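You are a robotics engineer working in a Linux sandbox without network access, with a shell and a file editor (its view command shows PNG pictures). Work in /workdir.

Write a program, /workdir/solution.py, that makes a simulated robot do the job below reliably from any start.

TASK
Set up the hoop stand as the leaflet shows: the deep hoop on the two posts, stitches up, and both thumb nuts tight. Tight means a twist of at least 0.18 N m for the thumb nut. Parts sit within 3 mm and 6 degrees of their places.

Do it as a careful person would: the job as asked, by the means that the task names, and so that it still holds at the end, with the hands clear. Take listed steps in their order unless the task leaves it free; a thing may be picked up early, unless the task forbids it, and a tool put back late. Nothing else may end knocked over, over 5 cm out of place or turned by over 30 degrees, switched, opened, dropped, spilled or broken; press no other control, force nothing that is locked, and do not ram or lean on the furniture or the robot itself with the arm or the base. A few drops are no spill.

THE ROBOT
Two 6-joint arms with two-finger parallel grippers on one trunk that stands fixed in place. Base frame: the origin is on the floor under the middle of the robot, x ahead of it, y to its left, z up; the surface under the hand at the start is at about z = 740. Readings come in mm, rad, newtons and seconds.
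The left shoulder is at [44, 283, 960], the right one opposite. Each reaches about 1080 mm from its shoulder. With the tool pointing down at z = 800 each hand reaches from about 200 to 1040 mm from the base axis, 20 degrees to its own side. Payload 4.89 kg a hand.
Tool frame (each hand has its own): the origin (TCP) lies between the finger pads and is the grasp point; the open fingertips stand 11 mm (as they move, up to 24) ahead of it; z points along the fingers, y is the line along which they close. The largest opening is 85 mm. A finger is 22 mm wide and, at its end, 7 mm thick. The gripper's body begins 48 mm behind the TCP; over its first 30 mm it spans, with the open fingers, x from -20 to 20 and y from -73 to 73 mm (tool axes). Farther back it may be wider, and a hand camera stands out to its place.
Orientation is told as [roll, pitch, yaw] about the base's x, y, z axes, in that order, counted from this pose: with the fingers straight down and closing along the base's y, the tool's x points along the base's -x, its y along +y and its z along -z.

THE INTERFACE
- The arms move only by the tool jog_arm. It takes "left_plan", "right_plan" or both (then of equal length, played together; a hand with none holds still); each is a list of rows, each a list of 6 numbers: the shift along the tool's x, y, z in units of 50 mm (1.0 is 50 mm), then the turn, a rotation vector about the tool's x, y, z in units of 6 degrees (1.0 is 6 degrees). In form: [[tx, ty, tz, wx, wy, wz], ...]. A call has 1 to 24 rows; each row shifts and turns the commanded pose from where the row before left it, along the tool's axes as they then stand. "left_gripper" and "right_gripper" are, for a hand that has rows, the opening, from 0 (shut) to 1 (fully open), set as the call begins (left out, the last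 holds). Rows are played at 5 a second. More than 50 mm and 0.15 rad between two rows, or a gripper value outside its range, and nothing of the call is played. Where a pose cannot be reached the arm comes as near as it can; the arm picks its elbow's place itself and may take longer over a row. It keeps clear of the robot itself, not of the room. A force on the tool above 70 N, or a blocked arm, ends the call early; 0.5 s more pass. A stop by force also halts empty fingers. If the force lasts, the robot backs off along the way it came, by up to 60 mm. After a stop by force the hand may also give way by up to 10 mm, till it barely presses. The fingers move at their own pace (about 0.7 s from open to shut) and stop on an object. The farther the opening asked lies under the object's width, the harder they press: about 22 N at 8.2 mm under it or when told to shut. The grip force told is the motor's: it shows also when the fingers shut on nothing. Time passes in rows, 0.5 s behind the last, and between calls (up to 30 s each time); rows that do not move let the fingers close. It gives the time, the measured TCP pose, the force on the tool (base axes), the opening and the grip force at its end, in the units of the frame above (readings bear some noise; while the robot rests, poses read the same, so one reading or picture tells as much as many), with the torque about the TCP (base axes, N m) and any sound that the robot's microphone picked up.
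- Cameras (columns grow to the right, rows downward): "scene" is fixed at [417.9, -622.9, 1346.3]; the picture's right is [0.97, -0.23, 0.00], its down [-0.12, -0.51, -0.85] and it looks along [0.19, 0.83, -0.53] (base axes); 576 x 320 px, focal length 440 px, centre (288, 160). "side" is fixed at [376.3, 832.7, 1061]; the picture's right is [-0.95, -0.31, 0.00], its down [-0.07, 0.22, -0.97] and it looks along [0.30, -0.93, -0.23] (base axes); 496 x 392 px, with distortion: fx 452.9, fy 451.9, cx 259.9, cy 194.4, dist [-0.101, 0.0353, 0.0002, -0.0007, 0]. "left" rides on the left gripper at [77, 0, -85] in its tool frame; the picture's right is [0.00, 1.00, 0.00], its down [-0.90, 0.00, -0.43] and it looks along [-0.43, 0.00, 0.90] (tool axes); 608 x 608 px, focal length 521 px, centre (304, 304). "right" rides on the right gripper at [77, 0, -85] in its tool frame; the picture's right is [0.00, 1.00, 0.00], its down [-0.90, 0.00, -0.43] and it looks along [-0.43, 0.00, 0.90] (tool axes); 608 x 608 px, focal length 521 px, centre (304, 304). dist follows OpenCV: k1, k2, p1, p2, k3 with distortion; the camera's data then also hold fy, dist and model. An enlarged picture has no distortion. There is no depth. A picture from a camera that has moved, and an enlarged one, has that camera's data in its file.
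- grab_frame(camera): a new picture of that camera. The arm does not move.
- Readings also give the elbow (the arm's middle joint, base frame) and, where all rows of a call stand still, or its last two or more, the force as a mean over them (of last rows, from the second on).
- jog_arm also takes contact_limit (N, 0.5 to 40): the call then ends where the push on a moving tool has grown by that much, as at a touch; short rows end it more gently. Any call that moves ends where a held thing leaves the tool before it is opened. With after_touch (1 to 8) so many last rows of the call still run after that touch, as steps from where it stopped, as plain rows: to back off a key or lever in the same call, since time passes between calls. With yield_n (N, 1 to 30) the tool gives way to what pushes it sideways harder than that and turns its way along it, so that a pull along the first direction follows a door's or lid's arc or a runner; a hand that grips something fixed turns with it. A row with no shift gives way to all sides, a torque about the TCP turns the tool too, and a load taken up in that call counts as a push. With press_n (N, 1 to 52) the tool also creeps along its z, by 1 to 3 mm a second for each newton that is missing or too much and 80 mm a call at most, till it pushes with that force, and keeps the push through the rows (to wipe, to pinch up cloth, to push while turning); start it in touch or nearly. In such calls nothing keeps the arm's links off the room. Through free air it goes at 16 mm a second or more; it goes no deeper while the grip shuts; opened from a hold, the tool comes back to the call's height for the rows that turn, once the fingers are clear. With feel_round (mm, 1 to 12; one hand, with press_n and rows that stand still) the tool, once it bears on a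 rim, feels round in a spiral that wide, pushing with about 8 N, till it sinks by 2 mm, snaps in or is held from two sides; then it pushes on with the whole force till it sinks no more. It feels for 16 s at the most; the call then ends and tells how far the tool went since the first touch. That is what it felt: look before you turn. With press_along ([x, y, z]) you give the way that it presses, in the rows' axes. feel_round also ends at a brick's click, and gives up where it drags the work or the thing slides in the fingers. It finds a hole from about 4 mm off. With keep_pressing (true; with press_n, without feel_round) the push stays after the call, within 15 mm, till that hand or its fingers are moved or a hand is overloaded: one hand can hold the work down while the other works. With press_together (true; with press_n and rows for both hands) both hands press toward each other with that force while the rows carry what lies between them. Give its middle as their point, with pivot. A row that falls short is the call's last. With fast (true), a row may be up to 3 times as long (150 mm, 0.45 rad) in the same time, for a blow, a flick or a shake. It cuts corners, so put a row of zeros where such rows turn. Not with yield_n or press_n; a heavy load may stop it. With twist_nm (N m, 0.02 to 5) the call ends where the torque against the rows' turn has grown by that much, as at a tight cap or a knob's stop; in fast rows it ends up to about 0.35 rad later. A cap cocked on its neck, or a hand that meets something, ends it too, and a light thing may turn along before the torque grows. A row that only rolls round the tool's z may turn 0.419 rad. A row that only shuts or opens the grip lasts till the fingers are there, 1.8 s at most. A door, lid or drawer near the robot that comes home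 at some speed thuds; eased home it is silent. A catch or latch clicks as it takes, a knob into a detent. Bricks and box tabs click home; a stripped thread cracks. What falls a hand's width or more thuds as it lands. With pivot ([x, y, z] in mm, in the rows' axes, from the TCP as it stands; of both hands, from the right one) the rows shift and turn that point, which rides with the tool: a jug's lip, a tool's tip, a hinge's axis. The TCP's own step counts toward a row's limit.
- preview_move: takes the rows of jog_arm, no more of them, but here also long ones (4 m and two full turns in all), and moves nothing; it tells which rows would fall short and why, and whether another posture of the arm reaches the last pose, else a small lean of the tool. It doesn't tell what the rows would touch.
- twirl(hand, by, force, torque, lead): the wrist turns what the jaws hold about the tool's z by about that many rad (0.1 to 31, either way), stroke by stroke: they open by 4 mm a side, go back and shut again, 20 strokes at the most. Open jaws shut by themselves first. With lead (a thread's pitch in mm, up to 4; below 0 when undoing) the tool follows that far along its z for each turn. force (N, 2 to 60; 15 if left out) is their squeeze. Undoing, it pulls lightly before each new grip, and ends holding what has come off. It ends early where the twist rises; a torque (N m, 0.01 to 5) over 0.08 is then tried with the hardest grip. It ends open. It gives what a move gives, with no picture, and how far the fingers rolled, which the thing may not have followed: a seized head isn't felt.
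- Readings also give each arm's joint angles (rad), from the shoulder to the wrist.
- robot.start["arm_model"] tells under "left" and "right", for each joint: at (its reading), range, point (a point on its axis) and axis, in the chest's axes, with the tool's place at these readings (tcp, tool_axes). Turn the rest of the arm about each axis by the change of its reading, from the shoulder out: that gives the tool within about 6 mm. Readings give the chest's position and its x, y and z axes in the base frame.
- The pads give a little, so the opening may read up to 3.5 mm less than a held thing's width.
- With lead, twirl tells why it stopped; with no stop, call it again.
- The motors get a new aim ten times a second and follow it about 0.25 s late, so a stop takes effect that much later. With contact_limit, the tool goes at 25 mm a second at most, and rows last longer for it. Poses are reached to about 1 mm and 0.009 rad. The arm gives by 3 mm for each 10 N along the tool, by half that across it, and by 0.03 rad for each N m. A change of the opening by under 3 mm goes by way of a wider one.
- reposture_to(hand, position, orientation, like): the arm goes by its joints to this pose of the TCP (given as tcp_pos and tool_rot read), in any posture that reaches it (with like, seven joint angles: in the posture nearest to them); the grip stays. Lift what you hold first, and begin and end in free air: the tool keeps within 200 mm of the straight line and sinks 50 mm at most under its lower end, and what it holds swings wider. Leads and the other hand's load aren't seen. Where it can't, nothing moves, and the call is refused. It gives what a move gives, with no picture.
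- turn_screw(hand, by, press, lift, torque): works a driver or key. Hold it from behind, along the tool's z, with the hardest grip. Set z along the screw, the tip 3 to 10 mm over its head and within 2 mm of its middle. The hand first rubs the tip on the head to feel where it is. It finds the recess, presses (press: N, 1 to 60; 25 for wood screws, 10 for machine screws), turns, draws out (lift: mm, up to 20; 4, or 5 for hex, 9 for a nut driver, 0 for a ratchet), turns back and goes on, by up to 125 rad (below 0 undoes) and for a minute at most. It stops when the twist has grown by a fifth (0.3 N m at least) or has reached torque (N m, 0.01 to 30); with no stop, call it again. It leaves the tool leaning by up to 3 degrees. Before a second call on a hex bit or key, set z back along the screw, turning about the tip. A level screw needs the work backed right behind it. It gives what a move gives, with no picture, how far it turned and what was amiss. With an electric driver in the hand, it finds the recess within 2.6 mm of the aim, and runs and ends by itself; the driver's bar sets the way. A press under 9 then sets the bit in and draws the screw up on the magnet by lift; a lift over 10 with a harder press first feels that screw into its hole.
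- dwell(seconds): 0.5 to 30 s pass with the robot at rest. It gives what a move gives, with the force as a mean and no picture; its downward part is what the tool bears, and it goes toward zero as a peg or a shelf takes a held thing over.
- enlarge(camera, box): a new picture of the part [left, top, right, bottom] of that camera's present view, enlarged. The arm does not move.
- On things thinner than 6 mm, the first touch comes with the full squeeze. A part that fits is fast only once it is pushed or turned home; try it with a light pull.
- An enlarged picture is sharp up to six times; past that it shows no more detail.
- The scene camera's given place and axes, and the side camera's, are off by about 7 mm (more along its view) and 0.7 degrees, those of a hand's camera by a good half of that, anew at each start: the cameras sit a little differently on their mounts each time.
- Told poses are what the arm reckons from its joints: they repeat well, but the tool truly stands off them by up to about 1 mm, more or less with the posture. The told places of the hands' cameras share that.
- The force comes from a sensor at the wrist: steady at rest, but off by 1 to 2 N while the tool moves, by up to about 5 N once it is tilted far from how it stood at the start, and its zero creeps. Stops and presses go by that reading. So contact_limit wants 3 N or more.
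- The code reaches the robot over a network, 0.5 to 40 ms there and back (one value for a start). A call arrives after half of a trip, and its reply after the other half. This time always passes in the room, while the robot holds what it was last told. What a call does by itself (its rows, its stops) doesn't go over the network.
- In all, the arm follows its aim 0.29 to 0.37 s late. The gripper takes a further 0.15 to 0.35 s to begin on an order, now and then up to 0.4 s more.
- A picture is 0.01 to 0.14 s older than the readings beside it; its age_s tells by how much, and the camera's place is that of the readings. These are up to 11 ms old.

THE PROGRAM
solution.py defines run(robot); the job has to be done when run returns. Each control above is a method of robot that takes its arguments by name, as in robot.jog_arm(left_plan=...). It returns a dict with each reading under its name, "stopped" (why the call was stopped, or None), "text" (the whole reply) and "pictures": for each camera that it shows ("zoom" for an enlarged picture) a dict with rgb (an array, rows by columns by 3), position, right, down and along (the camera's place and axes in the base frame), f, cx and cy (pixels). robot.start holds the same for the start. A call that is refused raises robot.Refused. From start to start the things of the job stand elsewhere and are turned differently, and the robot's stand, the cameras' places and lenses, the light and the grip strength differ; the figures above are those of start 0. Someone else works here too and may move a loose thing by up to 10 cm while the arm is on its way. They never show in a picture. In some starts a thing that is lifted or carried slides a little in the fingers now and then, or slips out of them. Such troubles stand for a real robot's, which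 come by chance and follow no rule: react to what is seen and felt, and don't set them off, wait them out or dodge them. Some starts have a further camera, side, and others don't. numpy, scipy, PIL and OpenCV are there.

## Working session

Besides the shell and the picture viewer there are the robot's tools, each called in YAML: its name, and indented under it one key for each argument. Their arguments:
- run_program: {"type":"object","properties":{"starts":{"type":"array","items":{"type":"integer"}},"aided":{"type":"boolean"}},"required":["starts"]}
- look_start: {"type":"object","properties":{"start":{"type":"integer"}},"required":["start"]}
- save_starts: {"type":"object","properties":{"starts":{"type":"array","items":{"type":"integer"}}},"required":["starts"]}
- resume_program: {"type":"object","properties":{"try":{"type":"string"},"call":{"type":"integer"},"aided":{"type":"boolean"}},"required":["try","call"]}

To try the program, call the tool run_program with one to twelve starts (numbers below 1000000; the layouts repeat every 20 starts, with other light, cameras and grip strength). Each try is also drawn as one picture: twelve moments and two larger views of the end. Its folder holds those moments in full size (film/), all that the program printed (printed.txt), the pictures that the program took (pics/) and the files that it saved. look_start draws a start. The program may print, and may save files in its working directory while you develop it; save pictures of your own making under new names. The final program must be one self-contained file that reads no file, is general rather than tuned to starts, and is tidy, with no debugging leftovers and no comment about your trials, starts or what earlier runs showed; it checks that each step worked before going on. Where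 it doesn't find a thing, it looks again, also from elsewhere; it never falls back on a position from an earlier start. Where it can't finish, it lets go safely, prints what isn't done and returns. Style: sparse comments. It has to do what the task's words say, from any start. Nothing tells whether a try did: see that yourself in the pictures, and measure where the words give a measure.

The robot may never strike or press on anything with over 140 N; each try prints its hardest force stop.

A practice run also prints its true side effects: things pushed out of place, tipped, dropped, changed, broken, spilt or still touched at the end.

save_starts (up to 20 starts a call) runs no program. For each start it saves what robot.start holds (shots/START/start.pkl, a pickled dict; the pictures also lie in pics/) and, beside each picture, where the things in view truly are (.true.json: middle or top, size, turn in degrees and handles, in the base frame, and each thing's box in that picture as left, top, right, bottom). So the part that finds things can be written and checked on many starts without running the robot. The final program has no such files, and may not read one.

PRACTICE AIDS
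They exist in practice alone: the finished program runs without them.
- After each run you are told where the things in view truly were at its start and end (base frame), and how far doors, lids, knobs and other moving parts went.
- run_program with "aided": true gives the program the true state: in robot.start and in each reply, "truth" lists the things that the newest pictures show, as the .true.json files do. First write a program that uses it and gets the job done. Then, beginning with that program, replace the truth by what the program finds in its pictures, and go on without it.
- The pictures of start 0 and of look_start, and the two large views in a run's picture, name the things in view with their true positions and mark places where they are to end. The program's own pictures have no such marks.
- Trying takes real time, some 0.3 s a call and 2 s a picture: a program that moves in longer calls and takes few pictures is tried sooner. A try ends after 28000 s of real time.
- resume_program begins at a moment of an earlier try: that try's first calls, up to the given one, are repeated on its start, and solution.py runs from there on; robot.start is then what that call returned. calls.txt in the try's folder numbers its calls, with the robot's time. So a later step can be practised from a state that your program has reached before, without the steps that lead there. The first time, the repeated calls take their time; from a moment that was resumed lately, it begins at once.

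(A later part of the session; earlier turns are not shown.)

```bash
cd /workdir; cat dev/src/2_vision.py; cat dev/src/3_search.py
```

```text
# ---------------------------------------------------------------- pictures

def ramp(values, zero, one):
    return np.clip((values - zero) / (one - zero), 0, 1)


def sample(image, pixels, outside=0.0):
    """Bilinear samples of an image at an array of (column, row) pairs."""
    count = pixels[..., 0].size
    table = np.resize(np.clip(pixels, -1e4, 1e4).astype(np.float32), (count // 1024 + 1, 1024, 2))
    values = cv2.remap(image, table, None, cv2.INTER_LINEAR, borderValue=(outside,) * 4)
    return values.reshape(-1, *image.shape[2:])[:count].reshape(pixels.shape[:-1] + image.shape[2:])


class View:
    """A picture from a hand's camera; mount is the correction to that camera's told pose."""

    def __init__(self, picture, mount, fingers):
        self.fingers = fingers
        self.told = pose_of(picture['position'])
        axes = np.stack([picture['right'], picture['down'], picture['along']], 1)
        self.told[:3, :3] = Rotation.from_matrix(axes).as_matrix()
        self.focal, self.centre = picture['f'], np.array([picture['cx'], picture['cy']]) - 0.5
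        self.rgb = np.ascontiguousarray(picture['rgb'], np.uint8)
        self.remount(mount)
        self.analyse()

    def analyse(self):
        """Balances the colours on the grey bench, then maps materials and edge directions."""
        rgb = cv2.GaussianBlur(self.rgb.astype(np.float32), (0, 0), 0.8)
        coarse = rgb[::4, ::4].reshape(-1, 3)
        grey = coarse[(np.ptp(coarse, axis=1) < 0.24 * coarse.max(1)) & (coarse.max(1) > 85)
                      & (coarse[:, 1] < 1.04 * coarse[:, [0, 2]].max(1))]
        white = np.median(grey, 0) if len(grey) > 400 else np.array([165, 155, 145], np.float32)
        rgb /= white
        hue, saturation, value = cv2.split(cv2.cvtColor(rgb, cv2.COLOR_RGB2HSV))
        hue = wrap(hue, 360.0)

        def band(low, high):
            return ramp(hue, low - 3, low) * ramp(hue, high + 3, high)

        beech = band(26, 46) * ramp(saturation, 0.16, 0.27) * ramp(value, 0.2, 0.3)
        pale = ramp(saturation, 0.3, 0.18)
        green = band(75, 170) * ramp(saturation, 0.08, 0.14)
        glare = np.maximum(ramp(self.rgb[..., :2].min(2).astype(np.float32), 228, 248), ramp(value, 1.17, 1.3))
        self.colours = {
            'beech': beech,
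            'walnut': band(-15, 25) * ramp(saturation, 0.06, 0.15) * ramp(value, 1.3, 1.0),
            'brass': np.maximum(band(37, 74) * ramp(saturation, 0.1, 0.24), glare),
            'steel': pale,
            'cloth': np.maximum(pale * ramp(value, 0.6, 0.9), beech),
            'green': green,
            'bench': np.maximum(ramp(saturation, 0.22, 0.16), green) * ramp(value, 0.3, 0.4)}
        red, green, blue = cv2.split(rgb)
        self.tones = cv2.merge([(red + green + blue) / 3, 0.8 * (red - blue), 0.8 * (red - green)])
        dx, dy = (cv2.Sobel(self.tones, cv2.CV_32F, *order, scale=1 / 8) for order in ((1, 0), (0, 1)))
        xx, yy, xy = (dx * dx).sum(2), (dy * dy).sum(2), (dx * dy).sum(2)
        self.grain = cv2.GaussianBlur(cv2.merge([xx - yy, 2 * xy]) / (xx + yy + 0.03 ** 2)[..., None], (0, 0), 1.0)

    def remount(self, mount):
        self.camera = self.told @ pose_of(mount[:3], mount[3:])
        self.eye, self.calibrated = self.camera[:3, 3], np.any(mount)

    def project(self, points):
        local = (points - self.eye) @ self.camera[:3, :3]
        return local[..., :2] / np.maximum(local[..., 2:], 1.0) * self.focal + self.centre

    def on_plane(self, pixels, z):
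        rays = np.c_[(pixels - self.centre) / self.focal, np.ones(len(pixels))] @ self.camera[:3, :3].T
        return self.eye + rays * ((z - self.eye[2]) / rays[:, 2:])

    def sees(self, points, others=()):
        pixels = self.project(points)
        seen = ((pixels > 6) & (pixels < np.array(self.rgb.shape[1::-1]) - 7)).all(-1)
        for part in (self.fingers, *others):
            if seen.any():
                seen[seen] = ~part.hides(self.eye, points[seen])
        return seen

    def edges(self, part, others=()):
        points, tangents, marks = part.shape.edges(apply(inverse(part.pose), self.eye), self.focal)
        points, tangents = apply(part.pose, points), tangents @ part.pose[:3, :3].T
        seen = self.sees(points, others)
        return points[seen], tangents[seen], marks[seen]

    def normals(self, points, tangents):
        along = unit(self.project(points + 0.1 * tangents) - self.project(points))
        return np.stack([-along[..., 1], along[..., 0]], -1)

    def edge_match(self, points, normals):
        """From 1 where the picture has an edge with that normal to -1 where it has one across."""
        grain = sample(self.grain, self.project(points))
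        x, y = normals[..., 0], normals[..., 1]
        return grain[..., 0] * (x * x - y * y) + grain[..., 1] * 2 * x * y

    def edge_offsets(self, pixels, normals, reach):
        """How far along each normal the likeliest edge lies (pixels), and how clear it is."""
        steps = np.arange(-reach - 1.5, reach + 1.6, 0.5)
        lines = pixels[:, None] + steps[:, None] * normals[:, None]
        sideways = (normals[:, ::-1] * (-1.5, 1.5))[:, None]
        profile = sum(sample(self.tones, lines + k * sideways) for k in (-1, 0, 1)) / 3
        slope = norm(profile[:, 2:] - profile[:, :-2])
        before, middle, after, steps = slope[:, :-2], slope[:, 1:-1], slope[:, 2:], steps[2:-2]
        merit = np.sqrt(middle) * ((middle >= before) & (middle > after)) * np.exp(-0.7 * (steps / reach) ** 2)
        best = np.arange(len(pixels)), merit.argmax(1)
        bend = np.maximum(2 * middle[best] - before[best] - after[best], 1e-6)
        offsets = steps[best[1]] + np.clip(0.25 * (after[best] - before[best]) / bend, -0.5, 0.5)
        return offsets, ramp(middle[best], 0.008, 0.03) * (merit[best] > 0)

    def colour(self, name, points):
        return sample(self.colours[name], self.project(points))


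# ---------------------------------------------------------------- fitting shapes to pictures

def slide(part, views, offsets, turns=((0, 0, 0),), others=(), centre=None):
    """The part at whichever of the shifts and turns matches the pictures' edges best."""
    centre = part.place if centre is None else centre
    best, best_score = part, -np.inf
    for turn in turns:
        trial = part.at(turned(part.pose, turn, centre))
        scores, count = np.zeros(len(offsets)), 10
        for view in views:
            points, tangents, _ = view.edges(trial, others)
            if len(points):
                scores += view.edge_match(points + offsets[:, None], view.normals(points, tangents)).sum(1)
                count += len(points)
        if scores.max() / count > best_score:
            best, best_score = trial.at(shifted(trial.pose, offsets[scores.argmax()])), scores.max() / count
    return best


def ticks(half, step):
    return np.arange(-int(half / step), int(half / step) + 1) * step


def slide_flat(part, views, reach, swing=0.0, others=()):
    step = min(norm(view.eye - part.place) / view.focal for view in views) * 2
    lever = norm(part.hull()[:, :2] - part.place[:2]).max()
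    offsets = grid(ticks(reach, step), ticks(reach, step), [0])
    return slide(part, views, offsets, np.outer(ticks(swing, 1.5 * step / lever), EZ), others)


def refine(part, views, slack, others=(), frame=None):
    """Fits the part's edges; slack is how far it may shift along and turn about the frame's axes."""
    frame = pose_of(part.place) if frame is None else frame
    axes, centre = frame[:3, :3].T, frame[:3, 3]
    stiffness = np.diag(1 / np.maximum(slack, 1e-5) ** 2)
    moved = np.zeros(6)
    for reach in (6, 5, 4, 3, 2.5, 2.5):
        lhs, rhs = stiffness.copy(), -stiffness @ moved
        for view in views:
            points, tangents, _ = view.edges(part, others)
            if not len(points):
                continue
            pixels, normals = view.project(points), view.normals(points, tangents)
            offsets, clear = view.edge_offsets(pixels, normals, reach)
            motions = [axis + 0 * points for axis in axes] + [np.cross(axis, points - centre) for axis in axes]
            rates = np.stack([((view.project(points + 1e-3 * m) - pixels) * normals).sum(1) for m in motions], 1) * 1e3
            weights = 0.5 * clear / (1 + (offsets / (0.35 * reach)) ** 2)
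            lhs += rates.T @ (rates * weights[:, None])
            rhs += rates.T @ (offsets * weights)
        step = np.linalg.solve(lhs, rhs)
        moved += step
        part = part.at(shifted(turned(part.pose, step[3:] @ axes, centre), step[:3] @ axes))
        centre = centre + step[:3] @ axes
    return part


def support(part, view, others=()):
    """The shares of the part's outline, marks and colours that the picture bears out; nan where unseen."""
    points, tangents, marks = view.edges(part, others)
    if len(points) < 20:
        return np.full(3, np.nan)
    normals = view.normals(points, tangents)
    offsets, clear = view.edge_offsets(view.project(points), normals, 3)
    leeway = np.maximum(1.0, 0.4 * view.focal / norm(points - view.eye))
    met = (np.abs(offsets) < leeway) & (clear > 0.2) & (view.edge_match(points, normals) > 0.05)
    tints = []
    for solid, skin in zip(part.shape.solids, part.shape.skins):
        skin = apply(part.pose, skin[~part.shape.hides(apply(inverse(part.pose), view.eye), skin, -0.05)])
        skin = skin[view.sees(skin, others)]
        if solid.colour and len(skin):
            tints.extend(view.colour(solid.colour, skin))
    return np.array([np.mean(x) if len(x) >= 8 else np.nan for x in (met[~marks], met[marks], tints)])


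def credence(part, views, others=()):
    """The weakest kind of support, each kind averaged over the pictures that show it."""
    table = np.array([support(part, view, others) for view in views])
    kinds = [column[np.isfinite(column)].mean() for column in table.T if np.isfinite(column).any()]
    return min(kinds) if len(kinds) >= 2 else 0.0


def calibrate(views, fits, height, others=()):
    """The camera mount under which a level part at that height, fitted in each view alone, is in one place."""
    sightings = []
    for view, fit in zip(views, fits):
        points, tangents, _ = view.edges(fit, others)
        pixels, normals = view.project(points), view.normals(points, tangents)
        offsets, clear = view.edge_offsets(pixels, normals, 2.5)
        sightings.append((view, apply(inverse(fit.pose), points), pixels + offsets[:, None] * normals,
                          normals * np.sqrt(clear / (1 + (offsets / 0.8) ** 2))[:, None]))
    yaws = [fit.yaw - wrap(fit.yaw - fits[0].yaw, np.pi) for fit in fits]

    def misfit(x):
        gaps = []
        for (view, points, pixels, normals), yaw, wobble in zip(sightings, yaws, x[10:].reshape(-1, 6)):
            view.remount(x[:6] + wobble)
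            gaps.extend(((view.project(apply(flat(*x[6:9], yaw + x[9]), points)) - pixels) * normals).sum(1))
        return np.r_[gaps, (x - start) / slack]

    slack = np.r_[[3] * 3, [0.006] * 3, 50, 50, 0.7, 1, ([0.15] * 3 + [0.0005] * 3) * len(views)]
    start = np.r_[np.zeros(6), fits[0].place[:2], height, 0, np.zeros(6 * len(views))]
    x = least_squares(misfit, start, x_scale=slack).x
    if np.abs((x - start) / slack).max() > 5:
        raise Setback('the pictures taken to calibrate the camera disagree')
    return x[:6]


# ---------------------------------------------------------------- searching the bench

CELL = 2.0
AREA = np.stack(np.meshgrid(np.arange(300, 1000, CELL), np.arange(-400, 550, CELL), [0], indexing='ij'), -1)[:, :, 0]


def rings(*radii):
    return np.vstack([spokes(int(4 * radius) + 4) * radius for radius in radii])


def patch(x, y):
    return grid(ticks(x, CELL), ticks(y, CELL), [0])


def frame(x, y):
    return np.vstack([grid(ticks(x, CELL), [-y, y], [0]), grid([-x, x], ticks(y, CELL), [0])])


class Look:
    """How a resting shape looks from above.

    Each sign is (height, points, colour, whether the points show that colour); rests are the poses
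    that the shape may then have, and period is the turn after which the signs repeat.
    """

    def __init__(self, shape, rests, period, signs, tries):
        self.shape, self.rests, self.period, self.signs, self.tries = shape, rests, period, signs, tries
        self.size = max(norm(points).max() for _, points, _, _ in signs)
        self.yaws = np.linspace(0, period, int(period * self.size / 9) + 1, endpoint=False)

    def guesses(self, view):
        """Yields the poses at which the picture's colours fit best."""
        maps = {(z, colour): view.colour(colour, AREA + EZ * z) for z, _, colour, _ in self.signs}
        best, best_yaw = np.zeros((2, *AREA.shape[:2]))
        for yaw in self.yaws:
            score = 1.0
            for z, points, colour, shown in self.signs:
                cells = np.round(apply(flat(0, 0, 0, yaw), points)[:, :2] / CELL).astype(int)
                kernel = np.zeros((2 * np.abs(cells).max() + 1,) * 2, np.float32)
                np.add.at(kernel, tuple((cells + len(kernel) // 2).T), 1 / len(cells))
                share = cv2.filter2D(maps[z, colour], -1, kernel, borderType=cv2.BORDER_CONSTANT)
                score = score * (share if shown else 1 - share)
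            best_yaw[score > best], best = yaw, np.maximum(best, score)
        for _ in range(self.tries):
            cell = np.unravel_index(best.argmax(), best.shape)
            if best[cell] < 0.12:
                return
            yield flat(*AREA[cell], best_yaw[cell])
            best[norm(AREA - AREA[cell]) < 16] = 0


BASE_LOOK = Look(BASE, [flat(0, 0, BENCH + BASE_HEIGHT)], np.pi,
                 [(BENCH + 24, patch(112, 42), 'walnut', True), (BENCH + 24, frame(124, 54), 'walnut', False)], 2)
HOOP_LOOK = Look(HOOP, [flat(0, 0, BENCH)], np.pi,
                 [(BENCH + CLOTH, rings(64), 'beech', True), (BENCH + CLOTH, rings(10, 52, 57), 'steel', True),
                  (BENCH + CLOTH, grid([-98, -78, -74, -70, 70, 74, 78, 98], ticks(10, CELL), [0]), 'beech', True)], 1)
NUT_LOOK = Look(NUT, [flat(0, 0, BENCH)], 0.0,
                [(BENCH + 12, rings(8, 10, 12), 'brass', True), (BENCH + 12, rings(17, 19), 'brass', False)], 6)
POST_LOOK = Look(POST, [flat(0, 0, BENCH + TENON, yaw) for yaw in np.arange(6) * np.pi / 12], 0.0,
                 [(BENCH + z, rings(7, 11), 'beech', True) for z in (30, 50, 70, 90, 103)]
                 + [(BENCH + 103, rings(21), 'beech', False), (BENCH + 123, rings(1, 2), 'beech', False)], 6)


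def on_bench(part, views, reach, others=()):
    """The resting part fitted within that reach of where it is thought to be."""
    swing = {NUT: 0.0, POST: 0.13}.get(part.shape, 0.07)
    part = slide_flat(part, views, reach, swing, others)
    if views[0].calibrated:
        return refine(part, views, (5, 5, 0.5 if swing else 0.1, 0, 0, swing), others)
    axes = np.array([EX, EY, unit(views[0].eye - part.place)])
    part = slide(part, views, grid(ticks(7, 1), ticks(7, 1), ticks(15, 2.5)) @ axes, others=others)
    return refine(slide_flat(part, views, 2, swing / 2, others), views, (5, 5, 5, 0.02, 0.02, swing), others)


def search(look, views, others=(), witnesses=1, hint=None):
    """The parts with that look that so many of the pictures bear out, the best supported first."""
    def sighting(part, view, reach):
        part = on_bench(part, [view], reach, others)
        return credence(part, [view], others), part

    def best_first(sightings):
        return sorted(sightings, key=lambda pair: -pair[0])

    sightings = [sighting(Part(look.shape, guess @ rest), view, 7 + look.size / 10)
                 for view in views for guess in look.guesses(view) for rest in look.rests]
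    sightings += [sighting(hint, view, 4) for view in views if hint]
    found = []
    for score, part in best_first(sightings):
        if score > CREDIBLE and all(other.distance(part.middle) > 3 for _, other in found):
            if witnesses > 1:
                score = sorted(sighting(part, view, 3)[0] for view in views)[-witnesses]
            if score > CREDIBLE:
                found.append((score, part))
    return [part for _, part in best_first(found)]
```

```bash
cd /workdir; cat dev/src/4_hands.py; cat dev/src/5_job.py
```

```text
# ---------------------------------------------------------------- the hands

class Rig:
    """The robot and its newest readings."""

    def __init__(self, robot):
        self.robot, self.readings = robot, robot.start

    def ask(self, control, **arguments):
        try:
            return getattr(self.robot, control)(**arguments)
        except self.robot.Refused as refusal:
            raise Setback(f'{control} was refused: {refusal}') from None

    def act(self, control, **arguments):
        self.readings = self.ask(control, **arguments)
        return self.readings['stopped']


class Hand:
    CAMERA = np.array([76.7, 0, -84.8])
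    GAZE = np.array([-0.43, 0, 0.903])

    def __init__(self, rig, side):
        self.rig, self.side = rig, side
        self.sign = 1 if side == 'left' else -1
        self.shoulder = np.add(rig.readings['chest position'], rig.readings['arm_model'][side]['point'][0])
        self.aim = self.pose
        self.mount = np.zeros(6)
        self.hold = self.source = None

    def reading(self, name):
        return np.array(self.rig.readings[f'{self.side}_{name}'], float)

    @property
    def pose(self):
        return tool_pose(self.reading('tcp_pos'), *self.reading('tool_rot')[::-1])

    @property
    def width(self):
        return float(self.reading('gripper_width'))

    @property
    def load(self):
        """The held part in the base frame; hold is the same in the tool's."""
        return self.hold and self.hold.at(self.pose @ self.hold.pose)

    def posture(self, pose):
        """The bearing of the arm's plane, and how far its two long links stretch (817 at most)."""
        wrist = pose[:3, 3] - 242 * pose[:3, 2] - self.shoulder
        distance = max(norm(wrist[:2]), 135)
        azimuth = bearing(wrist) + self.sign * np.arcsin(134 / distance)
        outward = unit(np.array([-pose[2, 2], pose[:2, 2] @ (np.cos(azimuth), np.sin(azimuth))]))
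        return azimuth, norm(np.array([np.sqrt(distance ** 2 - 134 ** 2), wrist[2]]) - 100 * outward)

    def heading(self, place):
        return self.posture(tool_pose(place, 0))[0]

    def reaches(self, *poses, roll=2.8):
        postures = [(pose, *self.posture(pose)) for pose in poses]
        return all(250 < stretch < 805 and abs(wrap(bearing(-pose[:3, 0]) - azimuth)) < roll
                   for pose, azimuth, stretch in postures)

    def drawn_in(self, pose):
        """The pose, moved toward the shoulder if the arm does not stretch that far."""
        while self.posture(pose)[1] > 809:
            pose = shifted(pose, unit((self.shoulder - pose[:3, 3]) * (1, 1, 0)))
        return pose

    def coordinates(self, pose):
        """Place, yaw, pitch and roll, with the yaw counted so that the wrist never passes its stop."""
        roll, pitch, yaw = Rotation.from_matrix(pose[:3, :3] * (-1, 1, -1)).as_euler('xyz')
        azimuth = self.posture(pose)[0]
        return np.r_[pose[:3, 3], azimuth + wrap(yaw - azimuth), pitch, roll]

    def follow(self, poses, opening=None, **options):
        """Plays the poses as rows; returns why the arm stopped short, or None."""
        if opening is not None:
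            options[f'{self.side}_gripper'] = opening / OPEN
        for first in range(0, len(poses), 24):
            rows = []
            for pose in poses[first:first + 24]:
                step, self.aim = inverse(self.aim) @ pose, pose
                rows.append(np.r_[step[:3, 3] / 50, turn_between(np.eye(4), step) / np.radians(6)].tolist())
            stopped = self.rig.act('jog_arm', **{f'{self.side}_plan': rows}, **options)
            if stopped or 'press_n' in options:
                self.aim = self.pose
            if stopped:
                return stopped
        return None

    def line(self, goal, stride, eased=True):
        start, end = self.coordinates(self.aim), self.coordinates(goal)
        length = max(norm((end - start)[:3]), 340 * np.abs((end - start)[3:]).sum())
        shares = np.linspace(0, 1, int(length * (np.pi / 2 if eased else 1) / stride) + 2)[1:]
        shares = (1 - np.cos(np.pi * shares)) / 2 if eased else shares
        return [self.drawn_in(tool_pose(c[:3], *c[3:])) for c in start + np.outer(shares, end - start)]

    def move(self, goal, opening=None, stride=48.0):
        stopped = self.follow(self.line(goal, stride), opening)
        if stopped:
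            raise Setback(f'the {self.side} hand was {stopped}')
        if norm(self.pose[:3, 3] - self.aim[:3, 3]) > 2.5 or norm(turn_between(self.pose, self.aim)) > 0.02:
            self.aim = self.pose
            self.follow(self.line(goal, stride))

    def feel(self, goal, stride=5.0):
        """Moves slowly toward the goal; tells whether something was touched on the way."""
        return bool(self.follow(self.line(goal, stride, False), contact_limit=4.0))

    def settle(self, goal, point):
        """Goes to the goal, making up for the joints' play as it shows at the given point."""
        self.move(goal, stride=20.0)
        local = apply(inverse(goal), point)
        for _ in range(4):
            error = point - apply(self.pose, local)
            if norm(error[:2]) < 0.25:
                break
            self.follow([shifted(self.aim, 0.8 * error * (1, 1, 0))])

    def rise(self, height):
        if self.aim[2, 3] < height - 1:
            self.move(backed_off(self.aim, height), stride=20.0)

    def travel(self, goal, opening=OPEN):
        """Goes to the goal, or to as near above it as lets the hand and its load pass over all parts."""
        height = CLEAR + (max(0, self.pose[2, 3] - self.load.hull()[:, 2].min() - 24) if self.hold else 0)
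        self.rise(height)
        self.move(backed_off(goal, height), *((None, 32.0) if self.hold else (opening, 48.0)))

    def grip(self, opening):
        self.follow([self.aim] * 3, opening)

    def park(self):
        home = tool_pose((430, self.sign * 480, 1050), 0)
        if norm(self.aim[:3, 3] - home[:3, 3]) > 20:
            self.travel(home)

    def look(self):
        picture = self.rig.ask('grab_frame', camera=self.side)['pictures'][self.side]
        return View(picture, self.mount, Part(gripper(self.width), self.pose))

    def watch_load(self, view, others):
        """Measures how the load sits in the fingers, in which it may have slid or pivoted."""
        tool, load = self.pose, self.load
        pads = tool @ pose_of(EZ * 15)
        offsets = grid(ticks(9, 0.6), [0], ticks(12, 0.6)) @ tool[:3, :3].T
        turns = np.outer(ticks(0.25, 1.2 / norm(load.hull() - pads[:3, 3]).max()), tool[:3, 1])
        slid = slide(load, [view], offsets, turns, others, pads[:3, 3])
        slid = refine(slid, [view], (2, 0.2, 2, 0.002, 0.03, 0.001), others, pads)
        kept = refine(load, [view], (0.5, 0.3, 0.5, 0.002, 0.005, 0.001), others, pads)
        load = slid if credence(slid, [view], others) > credence(kept, [view], others) + 0.04 else kept
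        if credence(load, [view], others) < 0.45:
            raise Setback(f'the {load.shape.name} does not sit in the fingers as it should')
        self.hold = load.at(inverse(tool) @ load.pose)

    def peer(self, point, distance, yaw=0.0, pitch=0.0, aside=0.0):
        """Looks at the point from that far, or from as near to that as the arm gets."""
        pose = tool_pose(point, self.heading(point) + yaw, pitch)
        pose = pose @ pose_of(aside * EY - self.CAMERA - distance * self.GAZE)
        self.travel(pose)
        return self.look()


# ---------------------------------------------------------------- the job

class Kind:
    """How a kind of part is handled.

    Grasps are tool poses in the part's frame, symmetry counts its equal turns about z, and it first
    meets its counterpart when its lowest point, nose, is lead above where it ends up.
    """

    def __init__(self, shape, held_shape, width, opening, grasps, symmetry, nose, lead):
        self.shape, self.held_shape, self.width, self.opening = shape, held_shape, width, opening
        self.grasps, self.nose, self.lead = grasps, nose, lead
        self.turns = [flat(0, 0, 0, 2 * np.pi * k / symmetry) for k in range(symmetry)]


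def pinch(point, pitch, beyond):
    """The grasp at that pitch whose fingertips reach so far beyond the point."""
    return tool_pose(point, 0, pitch) @ pose_of(EZ * (beyond - fingertip(24)))


POSTS = Kind(POST, LOOSE_POST, 24.0, 46.0,
             [pinch((0, 0, POST_BODY), 0, 33)] + [pinch((0, 0, 45), pitch, 3) for pitch in (-0.8, 0.8)],
             4, -TENON, TENON)
HOOPS = Kind(HOOP, HOOP, 24.0, 46.0, [pinch((-83, 0, TAB), 0, 11.5)], 2, 0.0, STUD_TIP - POST_BODY)
NUTS = Kind(NUT, NUT, 27.5, 40.0,
            [pinch((0, 0, 9), pitch, 4.3 - 4 * abs(pitch)) for pitch in (0, -0.25, 0.25, -0.5, 0.5)], 24, 0.0, 7.0)


class Slot:
    """A part's place on the stand."""

    def __init__(self, kind, end, height):
        self.kind, self.end, self.pose = kind, end, flat(end * SPAN, 0, height)
        self.name = kind.shape.name
        self.tried = self.filled = self.done = False


def effort(hand, pose, opening, obstacles):
    """What speaks against working at that pose among those points; infinite where it cannot be done."""
    if lean(pose) > 0.9 or not hand.reaches(pose, backed_off(pose)):
        return np.inf
    local = apply(inverse(pose), obstacles)
    gap = gripper(opening, 150).distance(local[(norm(local[:, :2]) < 115) & (local[:, 2] < 40)]).min(initial=12)
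    azimuth, stretch = hand.posture(pose)
    roll = abs(wrap(bearing(-pose[:3, 0]) - azimuth))
    return np.inf if gap < 3 else 20 * lean(pose) + 0.3 * roll ** 2 + stretch / 200 + 0.04 * (12 - gap) ** 2


class Scene:
    """What is known of the parts: the loose ones by kind, the fitted ones by their slots on the base."""

    def __init__(self):
        self.base = self.leaflet = None
        self.fixtures, self.views = [], []
        self.loose = {POSTS: [], HOOPS: [], NUTS: []}
        self.slots = [Slot(POSTS, -1, 0), Slot(POSTS, 1, 0), Slot(HOOPS, 0, POST_BODY),
                      Slot(NUTS, -1, POST_BODY + TAB), Slot(NUTS, 1, POST_BODY + TAB)]
        self.hoop_slot = self.slots[2]

    def fitted(self, slot):
        return Part(slot.kind.shape, self.base.pose @ slot.pose)

    def missing(self, kind):
        return sum(slot.kind is kind and not slot.filled for slot in self.slots)

    def parts(self, *but, finished=False):
        """All parts but those named (parts or slots); if finished, with the stand as it will be."""
        fitted = [self.fitted(slot) for slot in self.slots if (slot.filled or finished) and slot not in but]
        return [part for part in (self.base, *self.fixtures, *sum(self.loose.values(), fitted)) if part not in but]

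    def obstacles(self, *but, finished=False):
        return np.vstack([part.hull() for part in (self.leaflet, *self.parts(*but, finished=finished))])

    def set_base(self, base):
        if self.base and abs(wrap(base.yaw - self.base.yaw)) > np.pi / 2:
            base = base.at(base.pose @ flat(0, 0, 0, np.pi))
        self.base = base

    def read(self, views):
        """Finds all parts anew in pictures of the whole bench."""
        self.views = views
        bases = search(BASE_LOOK, views, [self.fitted(slot) for slot in self.slots if slot.tried], 2, self.base)
        if not bases:
            raise Setback('the base was not found')
        self.set_base(bases[0])
        self.loose = {kind: [] for kind in self.loose}
        for slot in reversed(self.slots):
            slot.filled = slot.kind is POSTS and self.hoop_slot.filled or slot.tried and self.holds(slot, views, 2)
        for kind, looks in ((HOOPS, [HOOP_LOOK]), (POSTS, [POST_LOOK]), (NUTS, [NUT_LOOK])):
            for look in looks:
                wanted = self.missing(kind) - len(self.loose[kind])
                if wanted:
                    self.loose[kind] += search(look, views, self.parts(), 2)[:wanted]
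        if not self.fixtures and len(self.loose[POSTS]) == 2:
            a, b = (post.place for post in self.loose[POSTS])
            self.fixtures = [Part(RACK, flat(*(a + b)[:2] / 2, BENCH, bearing(b - a)))]
        # The leaflet leans back from a line behind the farthest part.
        foot = max([part.hull()[:, 0].max() + 12 for part in self.parts() if part.place[2] < BENCH + 35]
                   + [self.leaflet.place[0] if self.leaflet else 0])
        self.leaflet = Part(LEAFLET, pose_of((foot, 0, BENCH), 0.6 * EY))

    def holds(self, slot, views, witnesses=1):
        """Whether so many pictures show the slot's part in place; a nut may be anywhere along its thread."""
        part, others = self.fitted(slot), self.parts(slot)
        parts = [part.at(shifted(part.pose, EZ * z)) for z in ((0, 3.5, 7) if slot.kind is NUTS else (0,))]
        scores = [max(credence(on_bench(part, [view], 2, others), [view], others) for part in parts) for view in views]
        return sorted(scores)[-witnesses] > CREDIBLE - 0.1

    def track(self, view, others=()):
        """Measures the stand's place anew, by the hoop once that is on."""
        slot = self.hoop_slot
        anchor, offset = (self.fitted(slot), slot.pose) if slot.filled else (self.base, np.eye(4))
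        others = [*self.parts(self.base, slot), *others]
        anchor = on_bench(anchor, [view], 5, others)
        if credence(anchor, [view], others) < CREDIBLE:
            raise Setback('the stand is not where it was')
        self.base = self.base.at(anchor.pose @ inverse(offset))

    def seat(self, slot, view, others=()):
        """The pose that the slot's part is to have, going by this picture."""
        self.track(view, others)
        pose = self.fitted(slot).pose
        if slot.kind is NUTS:
            below = self.slots[slot.end > 0]
            post = self.fitted(below)
            seen = refine(post, [view], (0.5, 0.5, 0, 0, 0, 0.03), [*self.parts(below), *others])
            pose = shifted(pose, seen.place - post.place)
        return pose

    def measure_nut(self, slot, view):
        """The nut's seat, and how far above it the nut stands."""
        seated, others = Part(NUT, self.seat(slot, view)), self.parts(slot)
        nut = slide(seated, [view], grid(ticks(0.6, 0.3), ticks(0.6, 0.3), np.arange(-1, 9, 0.4)), others=others)
        nut = refine(nut, [view], (0.2, 0.2, 2, 0, 0, 0), others)
        if credence(nut, [view], others) < 0.4:
            raise Setback('the thumb nut is not on its stud')
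        sight, offset = unit(view.eye - nut.place), nut.place - seated.place
        return seated.pose, offset[2] - sight[2] * (offset[:2] @ sight[:2]) / (sight[:2] @ sight[:2])

    def bareness(self, points):
        """How surely the bench is bare at each of the points."""
        seen = [view.sees(points, self.parts()) for view in self.views]
        bare = sum(view.colour('bench', points) * mask for view, mask in zip(self.views, seen))
        return bare / np.maximum(sum(seen), 1)

    def bare_spots(self, near, radius):
        """Places on the bench with that much room around them, the nearest first."""
        bare = self.bareness((AREA + EZ * BENCH)[::3, ::3].reshape(-1, 3)).reshape(AREA[::3, ::3].shape[:2])
        room = ndimage.distance_transform_edt(np.pad(bare > 0.6, 1))[1:-1, 1:-1] * 3 * CELL
        spots = (AREA[::9, ::9] + EZ * BENCH)[room[::3, ::3] > radius]
        spots = spots[spots[:, 0] < self.leaflet.place[0] - radius]
        return spots[np.argsort(norm(spots - near))]
```

```bash
cd /workdir; cat dev/src/6_work.py; cat dev/build.sh dev/dbg.py dev/dbg2.py dev/x_quick.py dev/ed.py
```

```text
class Job:
    def __init__(self, robot):
        self.rig, self.scene = Rig(robot), Scene()
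        self.hands = [Hand(self.rig, side) for side in ('left', 'right')]
        self.viewpoints = itertools.cycle([(0, 0, 0), (45, -55, -20), (-35, 55, 20), (20, 20, -50)])

    def use(self, hand):
        for other in self.hands:
            if other is not hand:
                other.park()

    def survey(self):
        """Looks over the bench with both hands, each time from somewhere else."""
        offset, shots = next(self.viewpoints), []
        for x, y, pitch in ((455, 70, 0.15), (570, 0, 0.35), (655, 90, 0.15)):
            middle = np.add((x, y, 1110), offset)
            for hand in sorted(self.hands, key=lambda hand: hand.sign * (hand.aim[1, 3] - middle[1])):
                hand.travel(tool_pose(middle + EY * hand.sign * 170, 0, pitch))
            shots += [(hand, hand.look()) for hand in self.hands]
        views = [view for _, view in shots]
        if not all(hand.mount.any() for hand in self.hands):
            targets = [(look, part) for look in (HOOP_LOOK, BASE_LOOK) for part in search(look, views)[:1]]
            if not targets:
                raise Setback('neither the hoop nor the base was found')
            for hand in self.hands:
                if not hand.mount.any():
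                    self.calibrate(hand, *min(targets, key=lambda target: norm(target[1].place - hand.shoulder)))
        for hand, view in shots:
            view.remount(hand.mount)
        self.scene.read(views)

    def calibrate(self, hand, look, target):
        self.use(hand)
        sightings = []
        for stance in ((340, -0.8, 0.1, 60), (260, -0.8, 0, -30), (260, 0, -0.2, 0),
                       (260, 0.8, 0, 30), (340, 0.8, 0.1, -60)):
            view = hand.peer(target.middle, *stance)
            sightings += [(view, fit) for fit in search(look, [view])[:1]]
        if len(sightings) < 4:
            raise Setback(f'the {look.shape.name} is not where it was')
        hand.mount = calibrate(*zip(*sightings), look.rests[0][2, 3])

    def plan(self, kind, part, goal, grasps, obstacles):
        """The easiest way to take the part to the goal: its cost, the hand and the grasp."""
        options = [(np.inf, None, None)]
        others = self.scene.parts(part)
        for hand, grasp in itertools.product(self.hands, grasps):
            putting = min(effort(hand, goal @ turn @ grasp, kind.opening, obstacles) for turn in kind.turns)
            for turn in kind.turns if putting < np.inf else ():
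                pose = part.pose @ turn @ grasp
                cost = putting + effort(hand, pose, kind.opening, obstacles)
                if cost < min(option[0] for option in options):
                    eye = apply(backed_off(pose), hand.CAMERA)
                    hidden = np.any([other.hides(eye, part.hull()[::5]) for other in others], 0).mean()
                    options.append((cost + 6 * hidden, hand, turn @ grasp))
        return min(options, key=lambda option: option[0])

    def take(self, hand, kind, part, grasp):
        name, others, seen = kind.shape.name, self.scene.parts(part), part
        self.use(hand)
        hand.travel(part.pose @ grasp, kind.opening)
        for short in (40, 0):
            view = hand.look()
            seen = on_bench(seen, [view], 5, others)
            if credence(seen, [view], others) < CREDIBLE - 0.1:
                raise Setback(f'the {name} is not where it was')
            pose = seen.pose @ grasp
            hand.move(backed_off(pose, hand.aim[2, 3]), stride=20.0)
            if hand.feel(pose @ pose_of(-EZ * short)):
                raise Setback(f'the fingers met something on the way to the {name}')
        hand.grip(0)
        if not -4 < hand.width - kind.width < 2:
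            hand.grip(kind.opening)
            raise Setback(f'the fingers missed the {name}')
        self.scene.loose[kind].remove(part)
        hand.hold, hand.source = Part(kind.held_shape, inverse(grasp)), seen.pose

    def easiest_turn(self, hand, kind, goal):
        obstacles = self.scene.obstacles()
        costs = [effort(hand, goal @ turn @ inverse(hand.hold.pose), kind.opening, obstacles) for turn in kind.turns]
        if min(costs) == np.inf:
            raise Setback(f'the {hand.side} hand cannot get the {kind.shape.name} to its place')
        return kind.turns[np.argmin(costs)]

    def release(self, hand, kind):
        hand.hold = None
        hand.grip(kind.opening)

    def set_down(self, hand, kind, goal):
        """Puts the load down gently at the goal, which is on the bench."""
        hand.travel(goal @ inverse(hand.hold.pose))
        pose = goal @ inverse(hand.hold.pose)
        if not hand.feel(pose @ pose_of(-EZ * 12)):
            hand.feel(shifted(pose, -EZ), 1.5)
        self.release(hand, kind)
        self.scene.loose[kind].append(Part(kind.shape, goal))

    def lower_onto(self, hand, slot):
        """Brings the load over its slot, lines it up by sight and lowers it until it rests."""
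        kind, scene = slot.kind, self.scene
        turn = self.easiest_turn(hand, kind, scene.fitted(slot).pose)
        hand.travel(scene.fitted(slot).pose @ turn @ inverse(hand.hold.pose))
        slot.tried, slot.done = True, False
        rest = kind.lead if kind is NUTS else 0.0
        for x, y in ((0, 0), (1, 0), (-1, 0), (0, 1), (0, -1)):
            for gap in (30, 4):
                view = hand.look()
                hand.watch_load(view, scene.parts())
                goal = scene.seat(slot, view, [hand.load]) @ turn
                pose = goal @ inverse(hand.hold.pose) @ flat(0.9 * x, 0.9 * y, 0, -0.005 * y)
                lift = EZ * (kind.lead + gap)
                hand.settle(shifted(pose, lift), apply(goal, EZ * kind.nose) + lift)
            hand.feel(shifted(hand.aim, EZ * (rest - 1.5) - lift), 0.6 if kind is NUTS else 1.5)
            hand.watch_load(hand.look(), scene.parts())
            if apply(inverse(goal), hand.load.hull())[:, 2].max() < kind.held_shape.hull[:, 2].max() + rest + kind.lead / 2:
                return goal
            hand.move(shifted(hand.aim, EZ * (kind.lead + 10)), stride=6.0)
        raise Setback(f'the {slot.name} would not go on')

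    def fill(self, slot):
        kind, scene = slot.kind, self.scene
        hand = next((hand for hand in self.hands if hand.hold), None) or self.fetch(slot)
        goal = self.lower_onto(hand, slot)
        if kind is NUTS:
            self.start_thread(hand, goal)
        self.release(hand, kind)
        hand.rise(CLEAR + 15)
        slot.filled = scene.holds(slot, [hand.look()])
        if not slot.filled:
            raise Setback(f'the {slot.name} did not stay in its place')

    def fetch(self, slot):
        kind, scene = slot.kind, self.scene
        if not scene.loose[kind]:
            raise Setback(f'a {slot.name} was not found')
        for _ in range(2):
            plans = [(*self.plan_for(slot, part), part) for part in scene.loose[kind]]
            cost, hand, grasp, part = min(plans, key=lambda plan: plan[0])
            if cost < np.inf:
                self.take(hand, kind, part, grasp)
                return hand
            self.shift(slot, part)
        raise Setback(f'no hand can take the {slot.name} to its place')

    def plan_for(self, slot, part, *ignored):
        obstacles = self.scene.obstacles(slot, part, *ignored, finished=slot.kind is NUTS)
        grasps = slot.kind.grasps[:1] if slot.kind is NUTS else slot.kind.grasps
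        return self.plan(slot.kind, part, self.scene.fitted(slot).pose, grasps, obstacles)

    def shift(self, slot, part):
        """Moves a part to a bare spot from which it can be taken to its slot."""
        kind, scene = slot.kind, self.scene
        for spot in scene.bare_spots(part.place, norm(part.hull()[:, :2] - part.place[:2]).max() + 22):
            goal = shifted(part.pose, (spot - part.place) * (1, 1, 0))
            if self.plan_for(slot, part.at(goal), part)[0] < 12:
                cost, hand, grasp = self.plan(kind, part, goal, kind.grasps, scene.obstacles(part))
                if cost < np.inf:
                    self.take(hand, kind, part, grasp)
                    return self.set_down(hand, kind, goal @ self.easiest_turn(hand, kind, goal))
        raise Setback(f'there is no way to get at the {slot.name}')

    def start_thread(self, hand, goal):
        """Turns the nut onto the thread before the fingers first let go of it."""
        room = 2.7 + wrap(bearing(-hand.aim[:3, 0]) - hand.posture(hand.aim)[0])
        angles = np.linspace(0, min(room, 2.4), 19)[1:]
        hand.follow([shifted(turned(hand.aim, -EZ * angle, goal[:3, 3]), -EZ * 0.5 * angle) for angle in angles])

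    def tighten(self, slot):
        """Runs the nut down until the wrist feels it tight and the camera sees it on its seat."""
        scene = self.scene
        place = scene.fitted(slot).pose @ NUTS.grasps[0]
        able = [hand for hand in self.hands if hand.posture(backed_off(place))[1] < 805]
        if not able:
            raise Setback('the stand is out of reach')
        hand = min(able, key=lambda hand: norm((hand.aim - place)[:3, 3]))
        self.use(hand)
        heading = hand.heading(place[:3, 3])
        yaw, twist = heading + wrap(scene.base.yaw + 0.3 - heading, np.pi), 0.0
        for _ in range(5):
            hand.travel(tool_pose(place[:3, 3] + EZ * 35, yaw), NUTS.opening)
            seat, proud = scene.measure_nut(slot, hand.look())
            if twist >= TIGHT and proud < 2.5:
                return
            pose = tool_pose(apply(seat, NUTS.grasps[0][:3, 3] + EZ * 2), yaw)
            hand.settle(shifted(pose, EZ * 20), seat[:3, 3])
            if hand.feel(shifted(hand.aim, -EZ * 20), 2.0):
                raise Setback('the fingers met something on the way to the thumb nut')
            for _ in range(8):
                stopped = self.rig.act('twirl', hand=hand.side, by=7.8, force=15, torque=0.26, lead=PITCH)
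                hand.aim = hand.pose
                hand.settle(pose, seat[:3, 3])
                if stopped:
                    break
            twist = self.try_twist(hand)
        raise Setback('the thumb nut does not get tight')

    def try_twist(self, hand):
        """Turns the nut on in small steps until the wrist feels it tight; returns the twist reached."""
        hand.grip(0)
        zero, twist = hand.reading('torque')[2], 0.0
        for _ in range(14):
            hand.follow([hand.aim @ pose_of(turn=EZ * 0.006)] * 3)
            twist = max(twist, hand.reading('torque')[2] - zero)
            if twist > 0.24:
                break
        hand.grip(NUTS.opening)
        return twist

    def work(self):
        scene = self.scene
        self.survey()
        for slot in scene.slots:
            if slot.kind is HOOPS and not slot.filled and not any(hand.hold for hand in self.hands):
                # Nuts that the hoop would overhang are moved out first.
                for nut in list(scene.loose[NUTS]):
                    if all(self.plan_for(later, nut)[0] == np.inf for later in scene.slots[3:]):
                        self.shift(scene.slots[3], nut)
            if not slot.filled:
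                self.fill(slot)
            if slot.kind is NUTS and not slot.done:
                self.tighten(slot)
            slot.done = True

    def run(self):
        for _ in range(6):
            try:
                self.work()
                break
            except Setback as setback:
                print(f'Setback: {setback}.')
                for hand in self.hands:
                    if hand.hold and hand.width < 12:
                        hand.hold = None
        for hand in self.hands:
            hand.park()
        print('not done:', [slot.name for slot in self.scene.slots if not (slot.filled and slot.done)])


def run(robot):
    Job(robot).run()
cd /workdir; cat dev/src/[0-9]_*.py > dev/sol.py
if [ -n "$1" ]; then cat dev/sol.py "$@" > solution.py; else cp dev/sol.py solution.py; fi


# ======== DEBUG (development builds only)
import pickle as _pk, time as _tm
_LOG = []
_TRUTH = {}
def note(*a):
    with open('log.txt', 'a') as f:
        with np.printoptions(suppress=True, precision=2, linewidth=200):
            print(*a, file=f)
_ask = Rig.ask
_N = [0]
def _ask2(self, control, **k):
    try:
        r = _ask(self, control, **k)
    except Setback as e:
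        note('REFUSED', control, e); raise
    _N[0] += 1
    self.last = r
    if 'clock' in r and 'left_tcp_pos' in r:
        h = k.get('hand') or ('left' if 'left_plan' in k else 'right')
        note('  #%d' % _N[0], control, h[0], len(k.get(h + '_plan', [])), {a: (round(b, 2) if isinstance(b, float) else b) for a, b in k.items() if 'plan' not in a and a != 'hand'},
             't', r['clock'], r[h + '_tcp_pos'], r[h + '_tool_rot'], 'F', r[h + '_contact_force'], 'T', r[h + '_torque'], 'w', r[h + '_gripper_width'], r[h + '_gripper_force'],
             'STOP ' + r['stopped'] if r['stopped'] else '', {a: b for a, b in r.items() if a not in _K and a not in self.robot.start and 'joints allow' not in a} or '')
    return r
_K = {'stopped', 'text', 'pictures', 'truth'}
Rig.ask = _ask2
_vinit = View.__init__
_RIG = []
_rinit = Rig.__init__
def _rinit2(self, robot):
    _rinit(self, robot); _RIG.append(self)
Rig.__init__ = _rinit2
def _vinit2(self, picture, mount, fingers):
    _vinit(self, picture, mount, fingers)
    self.index = len(_LOG); _LOG.append(1)
    last = _RIG[0].last
    side = [s for s in ('left', 'right') if norm(np.array(_RIG[0].readings[s + '_tcp_pos']) - fingers.place) < 1][0]
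    pic = dict(picture); pic['rgb'] = cv2.imencode('.jpg', self.rgb[..., ::-1], [cv2.IMWRITE_JPEG_QUALITY, 98, cv2.IMWRITE_JPEG_SAMPLING_FACTOR, cv2.IMWRITE_JPEG_SAMPLING_FACTOR_444])[1]
    with open('views.pkl', 'ab') as f:
        _pk.dump(dict(pic=pic, mount=np.array(mount), pose=fingers.pose, side=side, width=_RIG[0].readings[side + '_gripper_width'], truth=last.get('truth'), call=_N[0]), f)
    note('  view', self.index, side)
View.__init__ = _vinit2

def _desc(x):
    if isinstance(x, Part): return '%s%s rv%s' % (x.shape.name[0], np.round(x.place, 2).tolist(), np.round(Rotation.from_matrix(x.pose[:3, :3]).as_euler('xyz'), 3).tolist())
    if isinstance(x, Hand): return x.side
    if isinstance(x, Slot): return '%s%+d' % (x.name, x.end)
    if isinstance(x, Kind): return x.shape.name
    if isinstance(x, Look): return x.shape.name
    if isinstance(x, View): return 'v%d' % x.index
    if isinstance(x, np.ndarray): return str(np.round(x[:3, 3], 2).tolist()) if x.shape == (4, 4) else str(np.round(x, 4).tolist()) if x.size < 8 else '..'
    if isinstance(x, (tuple, list)): return '(' + ', '.join(map(_desc, x)) + ')' if len(x) < 4 else '[%d]' % len(x)
    if isinstance(x, (float, np.floating)): return '%.3f' % x
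    return str(x) if isinstance(x, (int, str, bool, np.bool_, type(None))) else ''
def _draw(view, part):
    with open('fits.pkl', 'ab') as f:
        _pk.dump((view.index, [k for k, v in globals().items() if v is part.shape][0], part.pose), f)
def _trace(cls, name, pre=True, extra=None):
    if not hasattr(cls, name): return
    f = getattr(cls, name)
    def g(*a, **k):
        if pre: note('>', name, *map(_desc, a))
        try: r = f(*a, **k)
        except Setback as e:
            if not getattr(e, 'told', 0): note('!!', name, e); e.told = 1
            raise
        if r is not None or extra: note('<', name, _desc(r) if r is not None else '', extra(r, *a, **k) if extra else '')
        return r
    setattr(cls, name, g)
_LAST = []
_cred = credence
def credence(part, views, others=()):
    r = _cred(part, views, others); _LAST[:] = [part, views, others, r]; return r
def _last(*a, **k):
    part, views, others, r = _LAST; _draw(views[0], part)
    return '%s %s %s' % (_desc(views[0]), _desc(part), np.round(support(part, views[0], others), 2))
for _n in ('survey', 'take', 'set_down', 'lower_onto', 'fill', 'shift', 'start_thread', 'tighten', 'try_twist', 'inspect', 'turn_over', 'recover'): _trace(Job, _n)
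_trace(Job, 'calibrate', True, lambda r, s, h, *a: _desc(h.mount))
_trace(Job, 'plan_for', False)
_trace(Job, 'measure_nut', False, _last)
_trace(Scene, 'read', False, lambda r, s, *a: '; '.join(map(_desc, s.parts())))
_trace(Scene, 'track', False, _last)
_trace(Scene, 'holds', False, _last)
_trace(Scene, 'seat', False)
_trace(Hand, 'watch_load', False, lambda r, h, *a: _last() + ' hold ' + _desc(h.hold))

Job.tighten = lambda self, slot: None
def sub(f,*pairs):
    p='/workdir/dev/src/'+f;s=open(p).read()
    for a,b in zip(pairs[::2],pairs[1::2]):
        assert s.count(a)==1,(s.count(a),a)
        s=s.replace(a,b)
    open(p,'w').write(s)
def between(f,a,b,new):
    p='/workdir/dev/src/'+f;s=open(p).read()
    assert s.count(a)==1,(s.count(a),a)
    i=s.index(a);j=s.index(b,i+1) if b else len(s)
    open(p,'w').write(s[:i]+new+s[j:])
```

```bash
cd /workdir; sed -i "s/_trace(Job, 'measure_nut'/_trace(Scene, 'measure_nut'/" dev/dbg2.py; sh dev/build.sh dev/dbg.py dev/dbg2.py dev/x_quick.py; python3 -c "import solution"
```

```text
(no output)
```

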